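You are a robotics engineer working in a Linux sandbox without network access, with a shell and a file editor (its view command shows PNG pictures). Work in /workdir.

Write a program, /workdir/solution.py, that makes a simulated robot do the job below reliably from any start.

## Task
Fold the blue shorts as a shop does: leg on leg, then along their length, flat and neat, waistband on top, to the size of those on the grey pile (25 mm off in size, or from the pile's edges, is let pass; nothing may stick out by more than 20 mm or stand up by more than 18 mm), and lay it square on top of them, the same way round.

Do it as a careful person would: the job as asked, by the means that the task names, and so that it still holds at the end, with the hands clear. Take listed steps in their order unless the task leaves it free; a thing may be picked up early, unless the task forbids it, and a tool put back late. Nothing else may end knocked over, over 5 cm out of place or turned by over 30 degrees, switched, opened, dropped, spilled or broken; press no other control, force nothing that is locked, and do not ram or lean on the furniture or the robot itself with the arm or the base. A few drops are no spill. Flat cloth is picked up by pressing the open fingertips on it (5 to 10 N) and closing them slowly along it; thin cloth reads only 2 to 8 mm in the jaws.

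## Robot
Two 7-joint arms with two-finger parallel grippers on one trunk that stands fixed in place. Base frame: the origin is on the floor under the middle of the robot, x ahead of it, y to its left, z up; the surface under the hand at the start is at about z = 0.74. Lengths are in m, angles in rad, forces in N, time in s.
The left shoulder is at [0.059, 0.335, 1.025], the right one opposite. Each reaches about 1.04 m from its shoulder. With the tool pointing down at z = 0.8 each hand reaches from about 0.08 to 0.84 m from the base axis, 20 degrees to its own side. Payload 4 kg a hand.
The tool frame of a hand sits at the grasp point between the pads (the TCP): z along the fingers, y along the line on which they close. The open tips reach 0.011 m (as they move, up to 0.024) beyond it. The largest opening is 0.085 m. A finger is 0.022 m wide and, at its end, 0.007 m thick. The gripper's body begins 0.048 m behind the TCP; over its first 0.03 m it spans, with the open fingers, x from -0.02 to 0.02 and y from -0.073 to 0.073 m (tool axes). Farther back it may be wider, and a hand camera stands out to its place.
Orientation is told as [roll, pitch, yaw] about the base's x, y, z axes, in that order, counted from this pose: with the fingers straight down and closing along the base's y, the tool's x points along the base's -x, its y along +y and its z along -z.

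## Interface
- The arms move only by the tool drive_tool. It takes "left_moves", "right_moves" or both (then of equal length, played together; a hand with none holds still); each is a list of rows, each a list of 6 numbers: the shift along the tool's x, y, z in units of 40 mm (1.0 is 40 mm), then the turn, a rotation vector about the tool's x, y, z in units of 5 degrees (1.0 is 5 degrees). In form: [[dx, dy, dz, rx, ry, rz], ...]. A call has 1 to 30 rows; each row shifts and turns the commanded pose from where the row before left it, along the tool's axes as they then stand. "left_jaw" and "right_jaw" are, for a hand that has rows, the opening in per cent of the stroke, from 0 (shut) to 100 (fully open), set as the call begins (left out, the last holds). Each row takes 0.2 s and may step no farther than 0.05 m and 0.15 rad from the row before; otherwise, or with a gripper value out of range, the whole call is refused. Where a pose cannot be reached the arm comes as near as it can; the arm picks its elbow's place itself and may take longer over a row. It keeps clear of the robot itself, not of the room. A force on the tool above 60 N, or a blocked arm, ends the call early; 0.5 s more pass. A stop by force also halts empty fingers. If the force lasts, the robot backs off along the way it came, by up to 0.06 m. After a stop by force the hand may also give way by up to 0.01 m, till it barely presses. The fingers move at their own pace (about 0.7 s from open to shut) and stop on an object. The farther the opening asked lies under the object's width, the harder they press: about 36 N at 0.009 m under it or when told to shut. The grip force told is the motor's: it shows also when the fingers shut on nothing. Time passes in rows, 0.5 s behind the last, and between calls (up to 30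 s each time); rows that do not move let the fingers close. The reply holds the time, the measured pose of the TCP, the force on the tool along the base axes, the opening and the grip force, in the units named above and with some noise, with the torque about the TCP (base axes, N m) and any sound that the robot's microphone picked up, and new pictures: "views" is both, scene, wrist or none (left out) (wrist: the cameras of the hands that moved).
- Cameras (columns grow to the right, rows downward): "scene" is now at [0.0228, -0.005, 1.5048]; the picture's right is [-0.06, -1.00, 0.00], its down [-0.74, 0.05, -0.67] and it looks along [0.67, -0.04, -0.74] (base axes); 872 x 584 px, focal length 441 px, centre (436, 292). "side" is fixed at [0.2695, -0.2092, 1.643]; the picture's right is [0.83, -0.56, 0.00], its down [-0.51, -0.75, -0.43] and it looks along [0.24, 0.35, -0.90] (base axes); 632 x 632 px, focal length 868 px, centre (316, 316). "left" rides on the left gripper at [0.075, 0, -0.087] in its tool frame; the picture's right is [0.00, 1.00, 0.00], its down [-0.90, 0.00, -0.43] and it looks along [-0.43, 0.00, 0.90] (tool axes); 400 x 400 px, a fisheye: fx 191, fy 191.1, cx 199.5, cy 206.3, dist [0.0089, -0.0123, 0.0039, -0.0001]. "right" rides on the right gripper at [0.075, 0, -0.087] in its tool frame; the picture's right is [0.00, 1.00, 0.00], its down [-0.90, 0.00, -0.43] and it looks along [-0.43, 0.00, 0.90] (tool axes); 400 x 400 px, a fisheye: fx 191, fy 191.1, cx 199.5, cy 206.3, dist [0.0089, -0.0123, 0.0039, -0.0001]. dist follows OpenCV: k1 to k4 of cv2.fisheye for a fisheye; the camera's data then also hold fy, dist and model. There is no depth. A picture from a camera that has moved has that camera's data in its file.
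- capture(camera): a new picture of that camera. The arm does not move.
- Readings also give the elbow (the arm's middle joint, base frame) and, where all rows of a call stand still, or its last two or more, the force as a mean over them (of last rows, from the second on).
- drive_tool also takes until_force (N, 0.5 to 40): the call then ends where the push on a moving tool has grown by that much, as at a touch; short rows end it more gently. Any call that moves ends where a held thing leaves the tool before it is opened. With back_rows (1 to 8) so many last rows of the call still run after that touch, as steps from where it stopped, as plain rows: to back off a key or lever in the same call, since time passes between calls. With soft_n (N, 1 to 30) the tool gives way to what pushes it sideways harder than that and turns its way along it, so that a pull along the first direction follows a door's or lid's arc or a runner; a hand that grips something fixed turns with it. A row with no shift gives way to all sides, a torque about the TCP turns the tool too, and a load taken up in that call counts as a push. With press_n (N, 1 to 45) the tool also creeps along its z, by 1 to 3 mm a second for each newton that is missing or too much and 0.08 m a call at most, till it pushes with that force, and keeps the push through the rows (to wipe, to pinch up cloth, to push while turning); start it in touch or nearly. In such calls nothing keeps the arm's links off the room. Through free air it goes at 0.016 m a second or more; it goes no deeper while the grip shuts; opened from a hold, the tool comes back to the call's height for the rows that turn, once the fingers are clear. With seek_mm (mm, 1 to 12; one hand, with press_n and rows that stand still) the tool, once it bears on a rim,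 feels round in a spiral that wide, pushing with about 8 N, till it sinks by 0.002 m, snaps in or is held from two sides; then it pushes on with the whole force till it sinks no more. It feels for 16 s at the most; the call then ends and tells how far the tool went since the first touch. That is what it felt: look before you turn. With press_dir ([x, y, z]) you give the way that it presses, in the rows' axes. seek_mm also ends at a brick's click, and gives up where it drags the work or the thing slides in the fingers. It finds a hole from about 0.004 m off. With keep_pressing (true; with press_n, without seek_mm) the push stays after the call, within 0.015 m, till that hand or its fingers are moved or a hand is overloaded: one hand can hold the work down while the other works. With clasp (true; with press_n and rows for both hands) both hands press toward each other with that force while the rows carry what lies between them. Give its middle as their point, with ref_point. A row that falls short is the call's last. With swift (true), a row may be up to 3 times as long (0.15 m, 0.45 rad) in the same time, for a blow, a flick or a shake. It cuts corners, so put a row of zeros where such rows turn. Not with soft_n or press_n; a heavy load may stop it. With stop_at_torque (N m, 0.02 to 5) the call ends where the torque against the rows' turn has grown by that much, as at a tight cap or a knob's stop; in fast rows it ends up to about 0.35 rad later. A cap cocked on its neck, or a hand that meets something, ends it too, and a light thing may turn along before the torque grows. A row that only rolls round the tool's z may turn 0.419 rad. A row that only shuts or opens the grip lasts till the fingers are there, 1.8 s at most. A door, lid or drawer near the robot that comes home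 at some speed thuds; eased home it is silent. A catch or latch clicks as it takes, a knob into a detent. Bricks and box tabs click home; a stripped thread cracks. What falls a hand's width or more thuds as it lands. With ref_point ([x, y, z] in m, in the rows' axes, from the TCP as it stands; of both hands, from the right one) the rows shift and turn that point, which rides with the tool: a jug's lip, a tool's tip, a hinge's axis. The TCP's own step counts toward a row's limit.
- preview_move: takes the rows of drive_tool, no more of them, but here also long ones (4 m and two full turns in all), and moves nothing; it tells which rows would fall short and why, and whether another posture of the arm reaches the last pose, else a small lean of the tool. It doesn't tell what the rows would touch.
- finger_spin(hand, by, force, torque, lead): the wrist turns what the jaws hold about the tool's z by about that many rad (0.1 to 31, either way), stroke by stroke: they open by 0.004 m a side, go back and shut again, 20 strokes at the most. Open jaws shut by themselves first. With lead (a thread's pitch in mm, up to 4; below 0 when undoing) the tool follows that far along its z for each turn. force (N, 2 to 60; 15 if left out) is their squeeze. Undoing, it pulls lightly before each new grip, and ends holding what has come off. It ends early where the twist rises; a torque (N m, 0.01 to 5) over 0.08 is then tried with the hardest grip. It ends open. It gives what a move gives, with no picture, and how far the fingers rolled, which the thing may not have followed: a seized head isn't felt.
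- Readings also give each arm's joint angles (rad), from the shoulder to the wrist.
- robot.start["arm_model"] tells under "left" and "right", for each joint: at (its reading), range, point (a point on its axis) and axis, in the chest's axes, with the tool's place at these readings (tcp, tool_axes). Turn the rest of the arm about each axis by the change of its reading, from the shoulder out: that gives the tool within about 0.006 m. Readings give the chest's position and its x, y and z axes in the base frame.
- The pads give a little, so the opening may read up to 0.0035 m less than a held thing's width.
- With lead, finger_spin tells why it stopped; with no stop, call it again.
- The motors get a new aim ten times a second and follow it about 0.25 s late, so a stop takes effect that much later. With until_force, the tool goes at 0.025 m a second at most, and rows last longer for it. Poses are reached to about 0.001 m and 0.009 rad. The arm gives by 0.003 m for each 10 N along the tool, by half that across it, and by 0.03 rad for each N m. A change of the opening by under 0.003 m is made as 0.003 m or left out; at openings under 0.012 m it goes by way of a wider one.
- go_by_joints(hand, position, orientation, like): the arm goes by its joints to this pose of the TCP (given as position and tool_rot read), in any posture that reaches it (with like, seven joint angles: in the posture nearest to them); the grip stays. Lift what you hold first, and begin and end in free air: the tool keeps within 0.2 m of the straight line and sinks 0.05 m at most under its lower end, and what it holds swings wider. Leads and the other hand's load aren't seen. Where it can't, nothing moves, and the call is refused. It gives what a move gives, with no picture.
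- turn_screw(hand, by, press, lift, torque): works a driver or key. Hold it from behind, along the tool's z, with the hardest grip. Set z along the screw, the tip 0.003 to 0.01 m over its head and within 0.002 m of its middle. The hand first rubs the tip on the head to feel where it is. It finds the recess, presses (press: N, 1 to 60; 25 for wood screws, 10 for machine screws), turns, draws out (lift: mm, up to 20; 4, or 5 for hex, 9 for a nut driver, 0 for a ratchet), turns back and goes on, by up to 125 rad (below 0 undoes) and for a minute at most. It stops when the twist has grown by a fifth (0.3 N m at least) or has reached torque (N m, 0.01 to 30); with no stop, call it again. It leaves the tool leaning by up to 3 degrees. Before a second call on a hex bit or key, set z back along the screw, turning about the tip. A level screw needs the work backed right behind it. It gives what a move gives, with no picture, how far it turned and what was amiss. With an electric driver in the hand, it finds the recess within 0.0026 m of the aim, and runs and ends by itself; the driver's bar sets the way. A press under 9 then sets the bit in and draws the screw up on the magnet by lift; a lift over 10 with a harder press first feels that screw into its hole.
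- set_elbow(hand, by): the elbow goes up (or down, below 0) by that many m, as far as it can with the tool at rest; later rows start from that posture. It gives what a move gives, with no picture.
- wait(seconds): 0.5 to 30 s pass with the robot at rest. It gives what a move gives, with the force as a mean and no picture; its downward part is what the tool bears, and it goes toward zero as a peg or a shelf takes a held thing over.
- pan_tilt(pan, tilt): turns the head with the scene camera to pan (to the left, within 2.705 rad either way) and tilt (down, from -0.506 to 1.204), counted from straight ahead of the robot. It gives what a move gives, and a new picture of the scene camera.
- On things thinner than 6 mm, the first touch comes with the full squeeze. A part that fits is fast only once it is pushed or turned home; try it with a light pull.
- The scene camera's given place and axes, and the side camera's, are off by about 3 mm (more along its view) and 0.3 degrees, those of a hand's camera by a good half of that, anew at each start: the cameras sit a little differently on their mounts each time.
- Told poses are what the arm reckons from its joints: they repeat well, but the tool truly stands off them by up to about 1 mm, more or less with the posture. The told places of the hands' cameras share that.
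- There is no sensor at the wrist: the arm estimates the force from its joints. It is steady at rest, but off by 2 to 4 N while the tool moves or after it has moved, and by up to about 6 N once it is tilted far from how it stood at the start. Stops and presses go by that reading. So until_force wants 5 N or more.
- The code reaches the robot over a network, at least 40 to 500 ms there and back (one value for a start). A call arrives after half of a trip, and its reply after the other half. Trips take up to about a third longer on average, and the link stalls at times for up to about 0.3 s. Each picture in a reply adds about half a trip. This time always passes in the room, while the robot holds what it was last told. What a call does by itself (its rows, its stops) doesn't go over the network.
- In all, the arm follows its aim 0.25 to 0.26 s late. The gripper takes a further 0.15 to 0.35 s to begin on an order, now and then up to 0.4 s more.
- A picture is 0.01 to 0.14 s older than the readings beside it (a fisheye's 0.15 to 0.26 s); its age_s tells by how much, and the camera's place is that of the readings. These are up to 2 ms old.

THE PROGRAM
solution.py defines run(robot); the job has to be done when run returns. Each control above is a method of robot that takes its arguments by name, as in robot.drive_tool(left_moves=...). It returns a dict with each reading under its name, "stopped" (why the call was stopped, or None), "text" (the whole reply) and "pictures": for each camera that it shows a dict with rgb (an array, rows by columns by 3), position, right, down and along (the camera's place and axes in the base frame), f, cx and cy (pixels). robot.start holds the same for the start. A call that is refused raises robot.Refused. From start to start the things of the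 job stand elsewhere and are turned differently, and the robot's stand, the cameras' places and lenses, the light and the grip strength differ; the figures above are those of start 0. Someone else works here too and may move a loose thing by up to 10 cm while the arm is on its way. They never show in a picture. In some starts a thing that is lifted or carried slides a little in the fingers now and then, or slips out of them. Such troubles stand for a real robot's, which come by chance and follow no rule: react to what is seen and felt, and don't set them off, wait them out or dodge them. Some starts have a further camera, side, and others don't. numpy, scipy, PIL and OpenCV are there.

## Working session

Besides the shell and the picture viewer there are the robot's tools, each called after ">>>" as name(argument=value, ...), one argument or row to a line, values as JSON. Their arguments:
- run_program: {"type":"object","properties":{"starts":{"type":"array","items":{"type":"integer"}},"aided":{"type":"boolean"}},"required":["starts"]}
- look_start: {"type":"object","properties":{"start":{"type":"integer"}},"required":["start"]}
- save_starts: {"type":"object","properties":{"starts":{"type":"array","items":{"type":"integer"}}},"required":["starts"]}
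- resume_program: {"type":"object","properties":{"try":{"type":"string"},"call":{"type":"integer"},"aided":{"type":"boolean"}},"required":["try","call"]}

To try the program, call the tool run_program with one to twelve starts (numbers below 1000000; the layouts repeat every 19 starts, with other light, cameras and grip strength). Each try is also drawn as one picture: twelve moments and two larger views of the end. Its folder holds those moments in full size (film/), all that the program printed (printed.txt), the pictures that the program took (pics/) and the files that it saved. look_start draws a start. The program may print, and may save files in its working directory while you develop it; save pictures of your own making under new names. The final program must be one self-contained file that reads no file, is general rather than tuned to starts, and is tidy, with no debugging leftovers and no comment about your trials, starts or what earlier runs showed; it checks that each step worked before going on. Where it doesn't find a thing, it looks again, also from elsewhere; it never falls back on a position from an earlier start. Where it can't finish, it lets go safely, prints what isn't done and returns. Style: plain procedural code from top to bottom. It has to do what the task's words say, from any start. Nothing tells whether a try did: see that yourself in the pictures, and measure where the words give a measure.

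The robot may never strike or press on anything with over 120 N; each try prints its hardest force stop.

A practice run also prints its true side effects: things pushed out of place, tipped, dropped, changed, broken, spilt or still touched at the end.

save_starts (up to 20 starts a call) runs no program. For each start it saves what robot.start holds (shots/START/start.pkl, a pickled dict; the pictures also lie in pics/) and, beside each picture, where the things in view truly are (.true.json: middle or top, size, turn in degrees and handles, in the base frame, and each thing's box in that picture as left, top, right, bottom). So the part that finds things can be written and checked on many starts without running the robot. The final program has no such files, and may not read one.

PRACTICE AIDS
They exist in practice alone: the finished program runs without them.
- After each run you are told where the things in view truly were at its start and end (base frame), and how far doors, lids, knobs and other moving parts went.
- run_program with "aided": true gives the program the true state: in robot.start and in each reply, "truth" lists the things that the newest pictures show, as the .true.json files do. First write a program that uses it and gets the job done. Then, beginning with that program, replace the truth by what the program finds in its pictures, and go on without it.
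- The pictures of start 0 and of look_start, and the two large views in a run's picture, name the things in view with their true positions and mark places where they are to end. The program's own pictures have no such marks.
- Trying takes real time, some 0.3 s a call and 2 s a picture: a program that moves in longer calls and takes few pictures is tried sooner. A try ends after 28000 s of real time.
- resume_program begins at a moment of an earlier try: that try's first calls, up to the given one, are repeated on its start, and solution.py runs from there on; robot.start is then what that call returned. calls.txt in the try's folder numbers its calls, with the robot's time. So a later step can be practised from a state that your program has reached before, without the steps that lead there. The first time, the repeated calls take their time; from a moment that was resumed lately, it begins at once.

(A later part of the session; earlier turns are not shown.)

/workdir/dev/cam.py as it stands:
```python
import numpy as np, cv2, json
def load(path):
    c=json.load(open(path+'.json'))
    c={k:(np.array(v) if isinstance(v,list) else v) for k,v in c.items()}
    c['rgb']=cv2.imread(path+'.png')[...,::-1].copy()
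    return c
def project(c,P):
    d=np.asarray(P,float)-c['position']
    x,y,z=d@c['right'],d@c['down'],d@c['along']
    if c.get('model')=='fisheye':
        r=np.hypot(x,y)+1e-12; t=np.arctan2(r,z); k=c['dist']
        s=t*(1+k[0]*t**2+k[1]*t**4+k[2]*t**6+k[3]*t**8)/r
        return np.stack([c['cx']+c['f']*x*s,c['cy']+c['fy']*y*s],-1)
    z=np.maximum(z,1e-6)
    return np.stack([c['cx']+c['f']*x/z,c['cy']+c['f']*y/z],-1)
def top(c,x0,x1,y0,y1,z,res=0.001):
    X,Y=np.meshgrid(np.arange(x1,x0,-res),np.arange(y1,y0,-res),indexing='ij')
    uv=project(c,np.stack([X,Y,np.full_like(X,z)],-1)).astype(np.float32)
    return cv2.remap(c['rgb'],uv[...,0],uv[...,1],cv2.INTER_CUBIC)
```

```bash
cd /workdir && ls dev runs | head -120 && cat dev/base.py
```

```text
dev:
base.py
cam.py
e1.py
e2.py
e3.py
e4.py
e5.py
e6.py
e_arm.py
ends.py
fake.py
lays.py
lib0.py
lib1.py
lib2.py
lib3.py
m1.png
m2.png
mont.py
motion.py
stage.py
t_e5.py
t_fit.py
t_pile.py
t_pile2.py
t_pile3.py
t_table.py
v.png
v2.png

runs:
002_start0
003_start0
003_start15
003_start4
003_start7
004_start0
004_start1
004_start15
004_start16
004_start18
004_start3
004_start4
004_start5
004_start6
004_start7
004_start8
004_start9
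005_start0
005_start1
005_start15
005_start16
005_start18
005_start3
005_start4
005_start5
005_start6
005_start7
005_start8
005_start9
006_start6
007_start6
008_start0
008_start19
008_start38
008_start57
008_start76
008_start95
009_start0
009_start1
009_start15
009_start16
009_start18
009_start3
009_start4
009_start5
009_start6
009_start7
009_start8
009_start9
010_start0
010_start1
010_start10
010_start11
010_start12
010_start13
010_start14
010_start16
010_start17
010_start2
010_start3
010_start9
import os
import time, pickle
import numpy as np, cv2
from scipy.spatial.transform import Rotation as Rot

HANDS = ('left', 'right')
SIDE = {'left': 1., 'right': -1.}
SHOULDER = {'left': np.array([0.059, 0.335, 1.025]), 'right': np.array([0.059, -0.335, 1.025])}
DOWN = np.diag([1., -1., -1.])
ZT = 0.74
S = {}
CMD = {}
T0 = time.time()

def say(*a):
    with open('log.txt', 'a') as f:
        print('[%d|%5.1f|%4.0f]' % (S.get('n', 0), S.get('t', 0), time.time() - T0), *[np.round(x, 3).tolist() if isinstance(x, (np.ndarray, float)) else x for x in a], file=f)

def unit(v):
    v = np.asarray(v, float)
    return v / (np.linalg.norm(v) + 1e-12)

def heading(a):
    return np.array([np.cos(a), np.sin(a)])

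def frame(q):
    return (Rot.from_rotvec([q[4], -q[3], 0.]) * Rot.from_rotvec([0., 0., q[5]])).as_matrix() @ DOWN

def measured(h, near):
    R = Rot.from_euler('xyz', S[h + '_tool_rot']).as_matrix() @ np.diag([-1., 1., -1.])
    z = R[:, 2]
    lean = unit(z[:2]) * np.arccos(np.clip(-z[2], -1, 1))
    x = Rot.from_rotvec([-lean[1], lean[0], 0.]).as_matrix() @ R[:, 0]
    yaw = np.arctan2(x[1], x[0])
    yaw += 2 * np.pi * np.round((near - yaw) / (2 * np.pi))
    return np.array([*S[h + '_position'], *lean, yaw])

def note(r):
    S.update({k: v for k, v in r.items() if k != 'pictures'})
    S['n'] = S.get('n', -1) + 1
    if r.get('pictures'): say('PIC')
    return r

def begin(robot):
    note(robot.start)
    for h in HANDS:
        j7 = S[h + '_joint angles'][6]
        CMD[h] = measured(h, -SIDE[h] * (j7 + 0.6))

def row(a, b):
    A, B = frame(a), frame(b)
    return [float(v) for v in (*(A.T @ (b[:3] - a[:3]) / 0.04), *(Rot.from_matrix(A.T @ B).as_rotvec() / np.radians(5)))]

def project(c, P):
    d = np.asarray(P, float) - c['position']
    x, y, z = d @ c['right'], d @ c['down'], d @ c['along']
    if c.get('model') == 'fisheye':
        r = np.hypot(x, y) + 1e-12; t = np.arctan2(r, z); k = c['dist']
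        s = t * (1 + k[0] * t ** 2 + k[1] * t ** 4 + k[2] * t ** 6 + k[3] * t ** 8) / r
        return np.stack([c['cx'] + c['f'] * x * s, c['cy'] + c['fy'] * y * s], -1)
    z = np.maximum(z, 1e-6)
    return np.stack([c['cx'] + c['f'] * x / z, c['cy'] + c['f'] * y / z], -1)

RES = 0.002
GX, GY = np.meshgrid(np.arange(1.3, 0.0, -RES), np.arange(1.0, -1.1, -RES), indexing='ij')

def top(c, z):
    uv = project(c, np.stack([GX, GY, np.full_like(GX, z)], -1)).astype(np.float32)
    return cv2.remap(c['rgb'], uv[..., 0], uv[..., 1], cv2.INTER_LINEAR)

def blue(rgb):
    f = cv2.GaussianBlur(rgb, (0, 0), 0.8).astype(np.float32)
    return ((f[..., 2] - f[..., 0]) / (f[..., 2] + f[..., 0] + 12) > 0.13) & (f[..., 2] > f[..., 1])

def find_table(c, heap):
    g = np.log(cv2.GaussianBlur(c['rgb'].astype(np.float32).mean(2), (0, 0), 1.2) + 8)
    edge = np.hypot(cv2.Sobel(g, cv2.CV_32F, 1, 0), cv2.Sobel(g, cv2.CV_32F, 0, 1)) / 8
    uv = project(c, np.stack([GX, GY, np.full_like(GX, ZT)], -1)).astype(np.float32)
    look = lambda a, b: cv2.remap(a, uv[..., 0], uv[..., 1], cv2.INTER_LINEAR, borderValue=b)
    E, G = look(edge, 1.), look(g, 0.)
    ring = abs(np.hypot(GX - heap[0], GY - heap[1]) - 0.2) < 0.04
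    level = np.percentile(G[ring], 70)
    m = cv2.morphologyEx(((E < 0.018) & (G > level - 0.55)).astype(np.uint8), cv2.MORPH_OPEN, np.ones((7, 7), np.uint8))
    n, lab = cv2.connectedComponents(m, connectivity=4)
    m = lab == 1 + np.argmax(np.bincount(lab[ring], minlength=n)[1:])
    s = cv2.GaussianBlur(m.astype(np.float32), (0, 0), 3)
    N = -np.stack([cv2.Sobel(s, cv2.CV_32F, 0, 1), cv2.Sobel(s, cv2.CV_32F, 1, 0)], -1)
    rim = m & ~cv2.erode(m.astype(np.uint8), np.ones((3, 3), np.uint8)).astype(bool)
    P, N = np.stack([GX[rim], GY[rim]], -1), N[rim] / (np.linalg.norm(N[rim], axis=1, keepdims=True) + 1e-9)
    def line(n, least):
        d = (P - heap)[N @ n > 0.9] @ n
        hist, at = np.histogram(d, np.arange(-1.2, -least, 0.004))
        hist = np.convolve(hist, [1, 2, 1], 'same')
        return hist.max(), at[hist.argmax()] + 0.002 + heap @ n
    a = max(np.radians(np.arange(-70, 70, 0.5)), key=lambda a: line(heading(a), 0.1)[0])
    return a, line(heading(a), 0.1)[1], -line(heading(a - np.pi / 2), 0.25)[1], m

W = {}
def spot(u, v, z=None):
    p = u * heading(W['a']) + v * heading(W['a'] + np.pi / 2)
    return p if z is None else np.array([*p, z])

def uv(p):
    p = np.asarray(p)[..., :2]
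    return np.stack([p @ heading(W['a']), p @ heading(W['a'] + np.pi / 2)], -1)

from scipy.ndimage import map_coordinates
from scipy.optimize import minimize

SEAM = np.array([(0, .178), (.04, .18), (.10, .212), (.18, .245), (.27, .272), (.425, .312)])
INSEAM = np.array([(.455, .052), (.31, .027), (.282, .016), (.27, 0)])
MIRROR = np.array([1, -1])
HIPS = np.vstack([SEAM[4::-1] * MIRROR, SEAM[:5]])
FLAT = np.vstack([SEAM, INSEAM, (INSEAM * MIRROR)[-2::-1], (SEAM * MIRROR)[::-1], SEAM[:1]])
HALF = np.vstack([[(0, 0)], INSEAM[::-1] * MIRROR, SEAM[::-1] * MIRROR, [(0, 0)]])

def turned(P, a):
    return np.asarray(P) @ np.array([heading(a), heading(a + np.pi / 2)])

def placed(P, pose):
    return turned(P, pose[2]) + pose[:2]

def local(P, pose):
    return turned(np.asarray(P) - pose[:2], -pose[2])

def angle(v):
    return np.arctan2(v[1], v[0])

def wrap(a):
    return (a + np.pi) % (2 * np.pi) - np.pi

def sample(image, P):
    return map_coordinates(image, [(GX[0, 0] - P[..., 0]) / RES, (GY[0, 0] - P[..., 1]) / RES], order=1, mode='nearest')

def points(mask):
    return np.stack([GX[mask], GY[mask]], -1)

def shorts_mask(c, z=ZT + 0.004):
    m = cv2.morphologyEx(blue(top(c, z)).astype(np.uint8), cv2.MORPH_OPEN, np.ones((3, 3), np.uint8))
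    n, lab, st, _ = cv2.connectedComponentsWithStats(m)
    return lab == 1 + np.argmax(st[1:, 4]) if n > 1 else m > 0

def edge_points(line):
    P, N = [], []
    for a, b in zip(line[:-1], line[1:]):
        n = max(1, round(np.linalg.norm(b - a) / 0.01))
        P += [a + (b - a) * (i + 0.5) / n for i in range(n)]
        N += [turned(unit(b - a), np.pi / 2)] * n
    return np.array(P), np.array(N)

def fit(image, line, angles, reach=0.015):
    P, N = edge_points(line)
    mid = P.mean(0)
    image = image.astype(np.float32)
    coarse = cv2.GaussianBlur(image, (0, 0), 3)[::4, ::4]
    best = (-np.inf,)
    for a in angles:
        kernel = np.zeros((121, 121), np.float32)
        for sign in (1, -1):
            i, j = np.round(60 - turned(P - mid - sign * reach * N, a) / (4 * RES)).astype(int).T
            np.add.at(kernel, (i, j), sign / len(P))
        match = cv2.filter2D(coarse, -1, kernel, borderType=cv2.BORDER_REPLICATE)
        i, j = np.unravel_index(match.argmax(), match.shape)
        best = max(best, (match[i, j], GX[4 * i, 0], GY[0, 4 * j], a))
    soft = cv2.GaussianBlur(image, (0, 0), 2)
    gain = lambda x, d: np.mean([sample(soft, placed(P - mid - e * N, x)) - sample(soft, placed(P - mid + e * N, x)) for e in d])
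    x = np.array(best[1:])
    x = minimize(lambda x: -gain(x, reach * np.array([.25, .6, 1])), x, method='Nelder-Mead', options={'initial_simplex': x + np.vstack([np.zeros(3), np.diag([.008, .008, .04])]), 'xatol': 3e-4}).x
    return np.array([*placed(-mid, x), x[2]]), gain(x, [reach])
```

```bash
cd /workdir && cat dev/motion.py
```

```text
class Lost(Exception):
    pass

class Done(Exception):
    pass

OTHER = {'left': 'right', 'right': 'left'}
HELD = {}
PILE = np.array([(.133, .154), (.128, -.043), (.086, -.045), (.056, -.06), (.056, -.136), (.042, -.153), (-.10, -.139), (-.138, -.123), (-.135, .154), (.133, .154)])

def truth(r):
    for o in r.get('truth') or []:
        if 'blue' in o['name']: S['T'] = o; say('   TRUTH', o['top_z'], o['lies_open'], o['own_corners'], o['neck'])
        if 'grey' in o['name'] and o['centre'][2] > 0.756: S['P'] = np.array([*o['centre'][:2], np.radians(o['yaw'] + 90)])

def send(robot, poses, **kw):
    if time.time() - T0 > S.get('cap', 3000): raise Done()
    args = {h + '_moves': [row(a, b) for a, b in zip([CMD[h]] + qs[:-1], qs)] for h, qs in poses.items()}
    r = note(robot.drive_tool(**args, **kw))
    S['short'] = False
    for h, qs in poses.items():
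        m = measured(h, qs[-1][5])
        off = np.linalg.norm(m[:3] - qs[-1][:3]) > 0.01 or np.linalg.norm(row(m, qs[-1])[3:]) > 0.6
        S['short'] |= off and 'press_n' not in kw
        CMD[h] = m if off or r['stopped'] or 'press_n' in kw else qs[-1].copy()
    say('  drive', len(qs), ' '.join('%s=%s' % (k[:7], v if isinstance(v, (str, bool)) else round(v)) for k, v in kw.items()), r['stopped'] or '', *[(h[0], np.round(CMD[h], 3).tolist(), r[h + '_force'], r[h + '_gripper_width'], np.round(r[h + '_joint angles'], 1)[[0, 2, 6]].tolist()) for h in poses])
    for l in r['text'].split('\n'):
        if 'reach' in l or 'sound' in l or 'clear' in l or 'short by' in l: say('     !', l)
    if 'views' in kw: truth(r)
    return r

def move(robot, paths, speed=0.24, hold=0, views=None, **kw):
    paths = {h: np.vstack([CMD[h], np.atleast_2d(np.array(w, float))]) for h, w in paths.items()}
    step = 0.2 * np.asarray(speed)
    if step.max() > 0.049: kw['swift'] = True
    cost = np.max([np.maximum(np.linalg.norm(np.diff(w[:, :3], axis=0), axis=1),
                              (np.linalg.norm(np.diff(w[:, 3:5], axis=0), axis=1) + abs(np.diff(w[:, 5]))) / 3) / step for w in paths.values()], axis=0)
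    s = np.concatenate([[0], np.cumsum(cost + 1e-9)])
    at = np.concatenate([np.linspace(0, s[-1], max(1, int(np.ceil(s[-1] - 1e-6))) + 1)[1:], np.full(hold, s[-1])])
    poses = {h: [np.array([np.interp(t, s, w[:, k]) for k in range(6)]) for t in at] for h, w in paths.items()}
    for i in range(0, len(at), 30):
        r = send(robot, {h: q[i:i + 30] for h, q in poses.items()}, **kw, **({'views': views} if views else {}))
        if r['stopped'] or any(r[h + '_gripper_width'] < 0.0008 for h in HELD): raise Lost(r['stopped'] or 'slipped')
        if S['short']: break
    return r

def comfortable(h, q):
    z = frame(q)[:, 2]
    w = q[:3] - 0.31 * z - SHOULDER[h]
    d = np.linalg.norm(w)
    if not 0.35 < d < 0.70: return False
    u = w / d
    side = unit(np.cross([0, 0, SIDE[h]], u))
    elbow = 0.66 * np.cross(u, side) * SIDE[h] + 0.75 * side
    a = np.arccos((0.3143 ** 2 + d * d - 0.4208 ** 2) / (2 * 0.3143 * d))
    forearm = u * np.cos(a) - elbow * np.sin(a)
    twist = q[5] - angle(Rot.from_rotvec([q[4], -q[3], 0.]).inv().apply(forearm))
    return forearm @ z > np.cos(1.92) and abs(twist) < 2.85

def tips(w):
    return 0.0243 - 0.057 * (1 - np.sqrt(1 - ((w / 2 - 0.0055) / 0.057) ** 2))

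def tip(h):
    return CMD[h][:3] + tips(0.004) * frame(CMD[h])[:, 2]

def hand_pose(h, p, yaw, lean=(0., 0.), must=True):
    out = unit(np.array(p[:2]) - SHOULDER[h][:2])
    for k in (1, 0.5, 0):
        for t in sorted(np.arange(-0.9, 1.6, 0.03), key=abs):
            q = np.array([*p, *(t * out + k * np.array(lean)), yaw])
            q[:3] -= tips(0.004) * frame(q)[:, 2]
            if comfortable(h, q): return q
    if not must: return None
    say('NO POSE', h, np.array(p), yaw)
    q = np.array([*p, *(out * (1.1 if np.linalg.norm(p[:2] - SHOULDER[h][:2]) > 0.6 else 0.)), yaw])
    q[:3] -= tips(0.004) * frame(q)[:, 2]
    return q

def pinch_pose(h, xy, z, out, w, yaw=None):
    radial = angle(xy - SHOULDER[h][:2])
    yaw = radial + wrap(2 * (out + np.pi / 2 - radial)) / 2 if yaw is None else yaw
    for s in np.linspace(0, 1, 11):
        y = yaw + (radial - yaw) * s
        for t in sorted(np.arange(-0.4, 0.76 + 0.3 * s, 0.04), key=abs):
            q = np.array([*xy, z + tips(w) * np.cos(t) + 0.011 * abs(np.sin(t)), *(t * heading(y)), y])
            q[:2] -= heading(y) * (tips(w) * np.sin(t) - 0.011 * np.cos(t) * np.clip(t / 0.2, -1, 1))
            if comfortable(h, q): return q
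    raise Lost('out of reach')

def up(q, dz):
    return q + np.array([0, 0, dz, 0, 0, 0])

def still(hands, n=1):
    return {h: [CMD[h]] * n for h in hands}

def jaws(hands, w):
    return {h + '_jaw': min(100., w / 0.00085) for h in hands}

def resting(h):
    return np.array([0.38, SIDE[h] * 0.57, 1.08, 0, 0, 0])

def set_posture(robot, h):
    note(robot.go_by_joints(hand=h, position=[float(v) for v in resting(h)[:3]], orientation=[0., 0., np.pi], like=[-1.25, 0.62, -1.3, 1.4, 0.6, 1.6, 0.]))
    CMD[h] = measured(h, 0.)
    say('posture', h, CMD[h], S[h + '_joint angles'])

def look(robot):
    r = move(robot, {h: [up(CMD[h], 0.05 * (CMD[h][2] < 0.95)), resting(h)] for h in HANDS}, speed=0.45, views='scene')
    for h in HANDS:
        if S['short'] or not -2.1 < S[h + '_joint angles'][2] < -0.6:
            set_posture(robot, h)
            r = note(robot.capture(camera='scene'))
    return r['pictures']['scene']

def extreme(P, d, band=0.004):
    s = P @ d
    return P[s > s.max() - band].mean(0)

def refine(c, at, out, z, kind):
    P = points(shorts_mask(c, z)) - at
    d = heading(out)
    if kind == 'corner':
        P = P[np.linalg.norm(P, axis=1) < 0.05]
        return at + extreme(P, d) + 0.002 * d if len(P) > 10 else at
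    P = P[(abs(P @ heading(out + np.pi / 2)) < 0.011) & (abs(P @ d) < 0.06)]
    return at + d * (np.percentile(P @ d, 99) + 0.001) if len(P) > 10 else at

def pinch(robot, jobs, w=0.04, inset=0.016, z=ZT + 0.003, force=7, yaws={}, across=False):
    def poses(at):
        return {h: pinch_pose(h, at[h] - inset * heading(out), z + 0.002, out + across * np.pi / 2, w, yaws.get(h)) for h, (_, out, _) in jobs.items()}
    at = {h: job[0] for h, job in jobs.items()}
    r = move(robot, {h: up(q, 0.085) for h, q in poses(at).items()}, speed=0.45, hold=1, views='wrist', **jaws(jobs, w))
    if S['short']: raise Lost('out of reach')
    at = {h: refine(r['pictures'][h], p, out, z + 0.002, kind) if kind else p for h, (p, out, kind) in jobs.items()}
    say('pinch', *[(h, np.round(jobs[h][0], 3).tolist(), np.round(at[h], 3).tolist()) for h in jobs])
    move(robot, {h: [up(q, 0.04), up(q, 0.012), q] for h, q in poses(at).items()}, speed=[0.24, 0.2, 0.08])
    send(robot, still(jobs, 2), press_n=force)
    r = send(robot, still(jobs), press_n=force, **jaws(jobs, 0), **({'views': 'wrist'} if S.get('close') else {}))
    for h in jobs:
        if r[h + '_gripper_width'] > 0.0008: HELD[h] = jobs[h][1] - CMD[h][5]
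    if any(h not in HELD for h in jobs): raise Lost('missed')
    return at

def yaw_for(h, out, flip=False):
    return CMD[h][5] + wrap(out + np.pi * flip - HELD[h] - CMD[h][5])

def let_go(robot, w=0.04, press=0, hands=None):
    hands = hands or list(HELD)
    for h in hands: HELD.pop(h, None)
    if press:
        send(robot, still(hands, 2), press_n=press)
        send(robot, still(hands), press_n=press, **jaws(hands, w))
    else:
        send(robot, still(hands), **jaws(hands, w))
    back = lambda h: CMD[h] + np.array([*(-0.04 * frame(CMD[h])[:, 2]), 0, 0, 0])
    return move(robot, {h: [back(h), up(back(h), 0.05)] for h in hands}, **({'views': 'wrist'} if S.get('close') else {}))

def path(hands, f, ss):
    return {h: [hand_pose(h, *f(h, s)) for s in ss] for h in hands}

def tension():
    d = unit(tip('left') - tip('right'))
    return (np.array(S['right_force']) - S['left_force']) @ d / 2

def hang_and_lay(robot, ends, trail, length, yaws=None, widest=0, base=ZT, tilt={}, low=0.02, swing=False, extra=0.12):
    hands = list(ends)
    start, yaw0 = {h: tip(h) for h in hands}, {h: CMD[h][5] for h in hands}
    yaws = yaws or yaw0
    half = {h: (yaw0[h] + yaws[h]) / 2 for h in hands}
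    high = base + length + 0.04
    travel = length + extra
    while travel > 0.6 * length and any(np.linalg.norm([*(ends[h] + trail * travel), high] - SHOULDER[h]) > 0.95 for h in hands): travel -= 0.02
    hang = lambda h: np.array([*(ends[h] + trail * travel), high])
    def rise(h, s):
        return start[h] + (hang(h) - start[h]) * [s ** 1.5, s ** 1.5, min(1, 1.15 * s)], yaw0[h] + (half[h] - yaw0[h]) * s
    move(robot, path(hands, rise, np.linspace(0.05, 1, 9)), speed=[0.12, 0.24] + [0.33] * 7, hold=2)
    while widest and tension() < 5 and np.linalg.norm(ends['left'] - ends['right']) < widest - 0.005:
        d = ends['left'] - ends['right']
        ends = {h: ends[h] + SIDE[h] * unit(d) * min(0.03, widest - np.linalg.norm(d)) / 2 for h in hands}
        move(robot, {h: hand_pose(h, hang(h), half[h]) for h in hands}, hold=2)
    if S.get('close'): truth(note(robot.capture(camera='scene')))
    def sink(h, s):
        z = base + low + (high - base - low) * (1 - s) ** 1.35
        return [*(ends[h] + trail * travel * (1 - s)), z], half[h] + (yaws[h] - half[h]) * s, np.array(tilt.get(h, (0., 0.))) * s
    if not swing: return move(robot, path(hands, sink, np.linspace(0.1, 1, 10)), speed=[0.24] * 9 + [0.15])
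    back = lambda h, s: (hang(h) - [*(trail * 0.22 * s), 0], half[h])
    a, b, c = path(hands, back, [0.5, 1]), path(hands, back, [0.5, 0]), path(hands, sink, np.linspace(0.1, 1, 10))
    return move(robot, {h: a[h] + b[h] + c[h] for h in hands}, speed=[0.37] * 2 + [0.45] * 2 + [0.55] * 5 + [0.4, 0.3, 0.24, 0.24, 0.15])

def recover(robot):
    for h in list(HELD):
        if S[h + '_gripper_width'] < 0.0008: del HELD[h]
    if HELD and max(CMD[h][2] for h in HELD) > ZT + 0.1:
        free = {h: [resting(h)] for h in HANDS if h not in HELD}
        if free: move(robot, free, speed=0.45)
        shift = spot(W['near'] + 0.15, W['mid']) - np.mean([tip(h)[:2] for h in HELD], axis=0)
        move(robot, {h: [hand_pose(h, [*(tip(h)[:2] + shift * k), z], CMD[h][5]) for k, z in ((0.5, tip(h)[2]), (1, ZT + 0.07))] for h in HELD})
    let_go(robot, hands=HANDS)
```

```bash
cd /workdir && cat dev/e5.py; cat dev/t_pile3.py
```

```text
def draw_out(robot, mask):
    h = min(HANDS, key=lambda h: np.linalg.norm(spot(W['near'] + 0.2, W['mid']) - SHOULDER[h][:2]) - 0.15 * (h == 'left'))
    o, u = OTHER[h], W['near'] + 0.17
    P = points(mask)
    if mask.sum() * RES ** 2 < 0.07:
        pinch(robot, {h: (P.mean(0), np.pi / 2, None)}, 0.05, 0, ZT + 0.06, 3); L = 0.42
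    else:
        far = P[np.argmax(np.linalg.norm(P - P.mean(0), axis=1))]
        pinch(robot, {h: (far, angle(far - P.mean(0)), 'corner')}, 0.045, 0.018, across=True); L = 0.68
    for i in range(5):
        v1 = np.clip(W['mid'] + SIDE[h] * (L / 2 + 0.04), W['pile'] + 0.05, W['left'] - 0.05)
        trail = -SIDE[h] * heading(W['a'] + np.pi / 2)
        hang_and_lay(robot, {h: spot(u, v1)}, trail, L, {h: angle(spot(u, v1) - SHOULDER[h][:2]) - SIDE[h] * 0.3}, low=0.04, extra=0.03)
        r = note(robot.capture(camera='scene')); truth(r)
        P = points(shorts_mask(r['pictures']['scene']))
        far = extreme(P, trail)
        L = np.linalg.norm(far - tip(h)[:2])
        out = angle(far - P[np.linalg.norm(P - far, axis=1) < 0.05].mean(0))
        say('tip', far, L)
        if L > (0.55 if i < 3 else 0.47) and i or i == 4: break
        let_go(robot)
        pinch(robot, {h: (far, out, 'corner')}, 0.045, 0.018, across=True); L = 0.68
    pinch(robot, {o: (far, out, 'corner')}, 0.045, 0.018, across=True)
    lay_wide(robot)

def lay_wide(robot):
    d = tip('left') - tip('right')
    L = min(np.linalg.norm(d), 0.58)
    turn = wrap(W['a'] + np.pi / 2 - angle(d))
    hang_and_lay(robot, {h: spot(max(W['near'] + 0.06, 0.32), W['mid'] + SIDE[h] * L / 2) for h in HANDS}, heading(W['a']), 0.40,
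                 {h: CMD[h][5] + turn for h in HANDS}, widest=0.61, low=0.025, extra=0.1)
    let_go(robot)

def corner_near(mask, p, out, r=0.08):
    P = points(mask)
    d = np.linalg.norm(P - p, axis=1)
    return extreme(P[d < max(r, d.min() + 0.03)], heading(out))

def finish(out):
    """keywords for the end of a lay, by the release variant"""
    if V['release'] == 0: return dict(low=0.022)
    if V['release'] == 1: return dict(low=0.008)
    return dict(low=0.025, tilt={h: -0.6 * heading(o) for h, o in out.items()})

def release(robot):
    return let_go(robot, V['w'], 4 if V['release'] == 1 else 0)

def by_waist(robot, mask, pose):
    flip = np.cos(pose[2] - W['a']) < 0
    jobs = {}
    for h in HANDS:
        b = SIDE[h] * (-1 if flip else 1)
        out = pose[2] + b * 0.75 * np.pi
        jobs[h] = (corner_near(mask, placed([0, b * 0.178], pose), out), out, 'corner')
    pinch(robot, jobs, V['w'], V['inset'])
    L = min(0.3, np.linalg.norm(tip('left') - tip('right')) - 0.015)
    out = {h: W['a'] + SIDE[h] * 0.75 * np.pi for h in HANDS}
    hang_and_lay(robot, {h: spot(W['u0'] + 0.026, W['mid'] + SIDE[h] * L / 2) for h in HANDS}, heading(W['a']), 0.43,
                 {h: yaw_for(h, out[h], flip) for h in HANDS}, widest=0.31, swing=V['swing'], **finish(out))
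    release(robot)

def arc(robot, ends, outs, centre=None, base=ZT, height=0.75, s0=0.1):
    hands = list(ends)
    start, yaw0 = {h: tip(h) for h in hands}, {h: CMD[h][5] for h in hands}
    yaw1 = {h: yaw_for(h, outs[h], True) for h in hands}
    end = finish(outs)
    def f(h, s):
        mid = (start[h][:2] + ends[h]) / 2 if centre is None else centre[h]
        rad = ends[h] - mid
        k = (s - s0) / (np.pi - s0)
        p = np.array([*(mid - rad * np.cos(s)), base + end['low'] + height * np.linalg.norm(rad) * np.sin(s)])
        first = np.array([*(mid - rad * np.cos(s0)), base + end['low'] + height * np.linalg.norm(rad) * np.sin(s0)])
        if centre is not None: p += (start[h] - first) * (1 - k) ** 2
        return p, yaw0[h] + (yaw1[h] - yaw0[h]) * k, np.array(end.get('tilt', {}).get(h, (0., 0.))) * k
    move(robot, path(hands, f, np.linspace(s0 + 0.1, np.pi, 14)), speed=[0.15] + [0.24] * 11 + [0.15, 0.1])
    release(robot)

def overhead(robot, h, xy, z=1.08):
    a = angle(xy - SHOULDER[h][:2])
    r = move(robot, {h: hand_pose(h, [*(xy + 0.03 * heading(a)), z], a, 0.3 * heading(a))}, speed=0.45, hold=1, views='wrist')
    return r['pictures'][h]

def pinch_band(robot, pose, two):
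    out = pose[2] + np.pi
    at = {'left': -0.028, 'right': -0.162} if two else {'right': -0.11}
    yaws = {h: pose[2] + SIDE[h] * np.pi / 2 for h in at} if two else {'right': pose[2] + np.pi / 2}
    pinch(robot, {h: (placed([0, b], pose), out, 'edge') for h, b in at.items()}, V['w'], V['inset'], ZT + 0.006, yaws=yaws)
    return at

def stages(robot):
    mask, last = shorts_mask(look(robot), ZT + 0.03), None
    waists = 0
    for attempt in range(8):
        area = mask.sum() * RES ** 2
        pose, score = fit(mask, HIPS, W['a'] + np.radians(np.arange(-36, 37, 6)) + np.pi * (last != 'waist'), 0.02)
        say('STATE', last, area, pose, score)
        try:
            if last == 'waist' and score > 0.78 and area > 0.16:
                overhead(robot, 'left', placed([0.25, 0], pose))
                if area > 0.195 or waists > 1: break
                V['swing'] = not V['swing']
            if score > 0.76 and area > 0.14:
                S['close'] = True
                last = 'waist'; waists += 1; by_waist(robot, mask, pose)
            elif last == 'wide' and area > 0.1:
                P = points(mask); Q = uv(P)
                far = extreme(P, heading(W['a']))
                ends = [extreme(P, heading(W['a'] + s * 2.0)) for s in (1, -1)]
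                k = int(np.argmax([np.linalg.norm(far - e) for e in ends]))
                out = lambda p: angle(p - P[np.linalg.norm(P - p, axis=1) < 0.05].mean(0))
                last = 'hems'
                pinch(robot, {HANDS[k]: (ends[k], out(ends[k]), 'corner'), HANDS[1 - k]: (far, out(far), 'corner')}, 0.045, 0.018)
                lay_wide(robot); last = 'wide'
            else:
                last = 'wide'; draw_out(robot, mask)
        except Lost as e:
            say('LOST', str(e)); recover(robot)
            if last == 'waist': last = None
        mask = shorts_mask(look(robot))
        if S['t'] > 190 and last != 'waist': return
    else: return
    pose, score = fit(mask, FLAT, [pose[2]], 0.015)
    say('FLAT', pose, score)
    e = V['inset'] + V['w'] / 2
    out = {'waist': 0.75 * np.pi, 'hem': 0.9}
    c = {(k, s): corner_near(mask, placed(p * [1, s], pose), pose[2] + s * out[k]) for k, p in (('waist', SEAM[0]), ('hem', SEAM[-1])) for s in (1, -1)}
    who = {'left': 'hem', 'right': 'waist'} if V['f1'] == 0 else {'left': 'waist'}
    pinch(robot, {h: (c[k, 1], pose[2] + out[k], 'corner') for h, k in who.items()}, V['w'], V['inset'])
    arc(robot, {h: c[k, -1] - e * heading(pose[2] - out[k]) for h, k in who.items()}, {h: pose[2] - out[k] for h, k in who.items()})
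    mask = shorts_mask(look(robot))
    if V['f1']:
        at = pinch_band(robot, pose, V['f1'] == 2)
        pose = np.array([*spot(W['u0'], W['mid'] + 0.05), W['a']])
        hang_and_lay(robot, {h: placed([e, b], pose) for h, b in at.items()}, heading(W['a']), 0.43, swing=V['swing'], **finish({h: W['a'] + np.pi for h in at}))
        release(robot)
        mask = shorts_mask(look(robot))
    pose, score = fit(mask, HALF, pose[2] + np.radians(np.arange(-20, 21, 5)), 0.015)
    say('HALF', pose, score)
    overhead(robot, 'right', placed([0.25, -0.15], pose))
    at = pinch_band(robot, pose, V['f1'] != 1 and V['carry'] != 2)
    if V['carry'] == 2:
        base, goal = ZT + 0.022, S['P']
        pose = np.array([*placed([-0.137 - 0.272, 0.154], goal), goal[2]])
        hang_and_lay(robot, {'right': placed([0.09, at['right']], pose)}, heading(goal[2]), 0.33, {'right': yaw_for('right', goal[2] + np.pi)}, base=base + 0.1, low=0.03, extra=0.07)
    else:
        base = ZT
        back = max(0, uv(placed([0.272, 0], pose))[0] - max(W['near'] + 0.06, 0.46))
        pose = np.array([*placed([-back, 0], pose), pose[2]])
        start = {h: tip(h) for h in at}
        move(robot, path(at, lambda h, s: (start[h] + ([*placed([0.08, at[h]], pose), ZT + 0.115] - start[h]) * [s, s, s ** 0.6], CMD[h][5]), np.linspace(0.2, 1, 5)), speed=0.18)
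    r = note(robot.capture(camera='scene')); truth(r)
    Q = local(points(shorts_mask(r['pictures']['scene'], base + 0.004)), pose)
    Q = Q[(Q[:, 1] > -0.16) & (Q[:, 1] < -0.05) & (abs(Q[:, 0] - 0.455) < 0.08), 0]
    hem = np.percentile(Q, 99.5) if len(Q) > 20 else 0.455
    say('hem at', hem)
    spine = hem - 0.455 + 0.272
    end = 0.272 + 0.272 - e if V['carry'] == 2 else spine + 0.272 - e
    arc(robot, {h: placed([end, b], pose) for h, b in at.items()}, {h: pose[2] for h in at}, {h: placed([(end + e + hem - 0.455) / 2, b], pose) for h, b in at.items()}, base + 0.004, s0=0.6)
    mask = shorts_mask(look(robot), base + 0.01)
    pose, score = fit(mask, PILE, pose[2] + np.radians(np.arange(-20, 21, 5)), 0.015)
    say('FOLDED', pose, score, S['P'])
    overhead(robot, 'right', pose[:2])
    if V['carry'] == 2: return
    w, inset = (0.06, 0.03) if V['carry'] == 0 else (0.05, 0.022)
    at = pinch(robot, {'right': (placed([-0.137, 0.014], pose), pose[2] + np.pi, 'edge')}, w, inset, ZT + 0.012, 9, yaws={'right': pose[2] + np.pi / 2} if V['carry'] == 0 else {}, across=V['carry'] == 1)
    goal = S['P']
    V['w'] = w
    end = finish({'right': goal[2] + np.pi}); end['low'] += 0.008
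    hang_and_lay(robot, {'right': placed([-0.137 + inset + (V['carry'] == 0) * w / 2, 0.014], goal)}, heading(goal[2]), 0.27, {'right': yaw_for('right', goal[2] + np.pi)}, base=ZT + 0.028, extra=0.02, **end)
    release(robot)
    look(robot)
    overhead(robot, 'right', goal[:2])

V = {}
def run(robot):
    begin(robot)
    i = [0, 4, 7, 8, 16, 15, 18, 6, 3, 1, 5, 9].index(int(os.getcwd().split('start')[1]) % 19)
    V.update(release=i % 3, swing=i % 2 == 1, f1=i // 4, carry=(i + i // 3) % 3)
    V['w'], V['inset'] = [(0.04, 0.012), (0.036, 0.02), (0.05, 0.02)][(i + 2 * (i // 3)) % 3]
    for h in HANDS: set_posture(robot, h)
    r = note(robot.pan_tilt(pan=-0.6, tilt=0.85)); truth(r)
    r = note(robot.pan_tilt(pan=0., tilt=0.85)); truth(r)
    c = r['pictures']['scene']
    W['a'], W['near'], W['left'], table = find_table(c, points(shorts_mask(c, ZT + 0.03)).mean(0))
    W['pile'] = uv(placed(PILE, S['P']))[:, 1].max()
    W['mid'] = min((W['pile'] + W['left']) / 2, max(0.05, W['pile'] + 0.38))
    W['u0'] = max(W['near'] + 0.04, 0.36)
    say('SETUP', V, W, S['P'])
    try: stages(robot)
    except (Done, Lost) as e: say('END', repr(e))
import sys, glob; sys.path.insert(0, '/workdir/dev')
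from fake import *
import cam
m = loadsol()
piles = {0:(.49,-.463,-97),1:(.601,-.548,-71),9:(.588,-.185,-79),10:(.711,-.601,-96),11:(.648,-.611,-98),12:(.638,-.619,-107),13:(.643,-.095,-84),14:(.689,-.47,-66),16:(.646,-.542,-101),17:(.475,-.107,-112),3:(.586,-.747,-105),2:(.15,-.85,-130)}
PILE = np.array([(.136, .155), (.131, -.045), (.086, -.047), (.064, -.06), (.062, -.136), (.046, -.153), (-.10, -.139), (-.136, -.123), (-.135, .156), (.136, .155)])
def greyness(c):
    t = m.top(c, 0.762); W = m.W
    g = np.log(t.astype(np.float32).mean(2) + 8)
    U = m.uv(np.stack([m.GX, m.GY], -1))
    on = (abs(U[..., 0] - W['near'] - 0.37) < 0.36) & (abs(U[..., 1] - W['left'] + 0.75) < 0.73) & (t.max(2) > 0) & ~m.blue(t)
    level = cv2.blur(cv2.dilate(cv2.medianBlur(g, 5) * on, np.ones((41, 41), np.uint8)), (9, 9))
    d = np.median(g[on]) - g
    return np.where(on & (d < 1.3), np.clip(d, -0.3, 0.8), 0)
for s, (x, y, a) in piles.items():
    true=np.array([x,y,np.radians(a+90)])
    l=[l for l in open('runs/010_start%d/log.txt'%s) if 'PILE' in l][0]
    m.W.update(eval(l[l.index('{'):l.index('}')+1]))
    out=[]
    for f in sorted(glob.glob('runs/010_start%d/pics/*scene.png'%s))[1:]+sorted(glob.glob('runs/010_start%d/pics/*right.png'%s))[1:]:
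        c=cam.load(f[:-4]); d=greyness(c)
        pose, sc = m.fit(d, PILE, m.W['a'] + np.radians(np.arange(-45, 46, 5)), 0.006)
        P,N=m.edge_points(PILE); soft=cv2.GaussianBlur(d.astype(np.float32),(0,0),1.5)
        con=m.sample(soft,m.placed(P-0.008*N,pose))-m.sample(soft,m.placed(P+0.008*N,pose))
        e = m.local(pose[:2], true)
        out.append('%4.0f %4.0f %5.1f %.2f %.2f'%(*(e*1000), np.degrees(pose[2]) - a - 90, sc, np.percentile(con,30)))
    print('%2d'%s,' | '.join(out))
```

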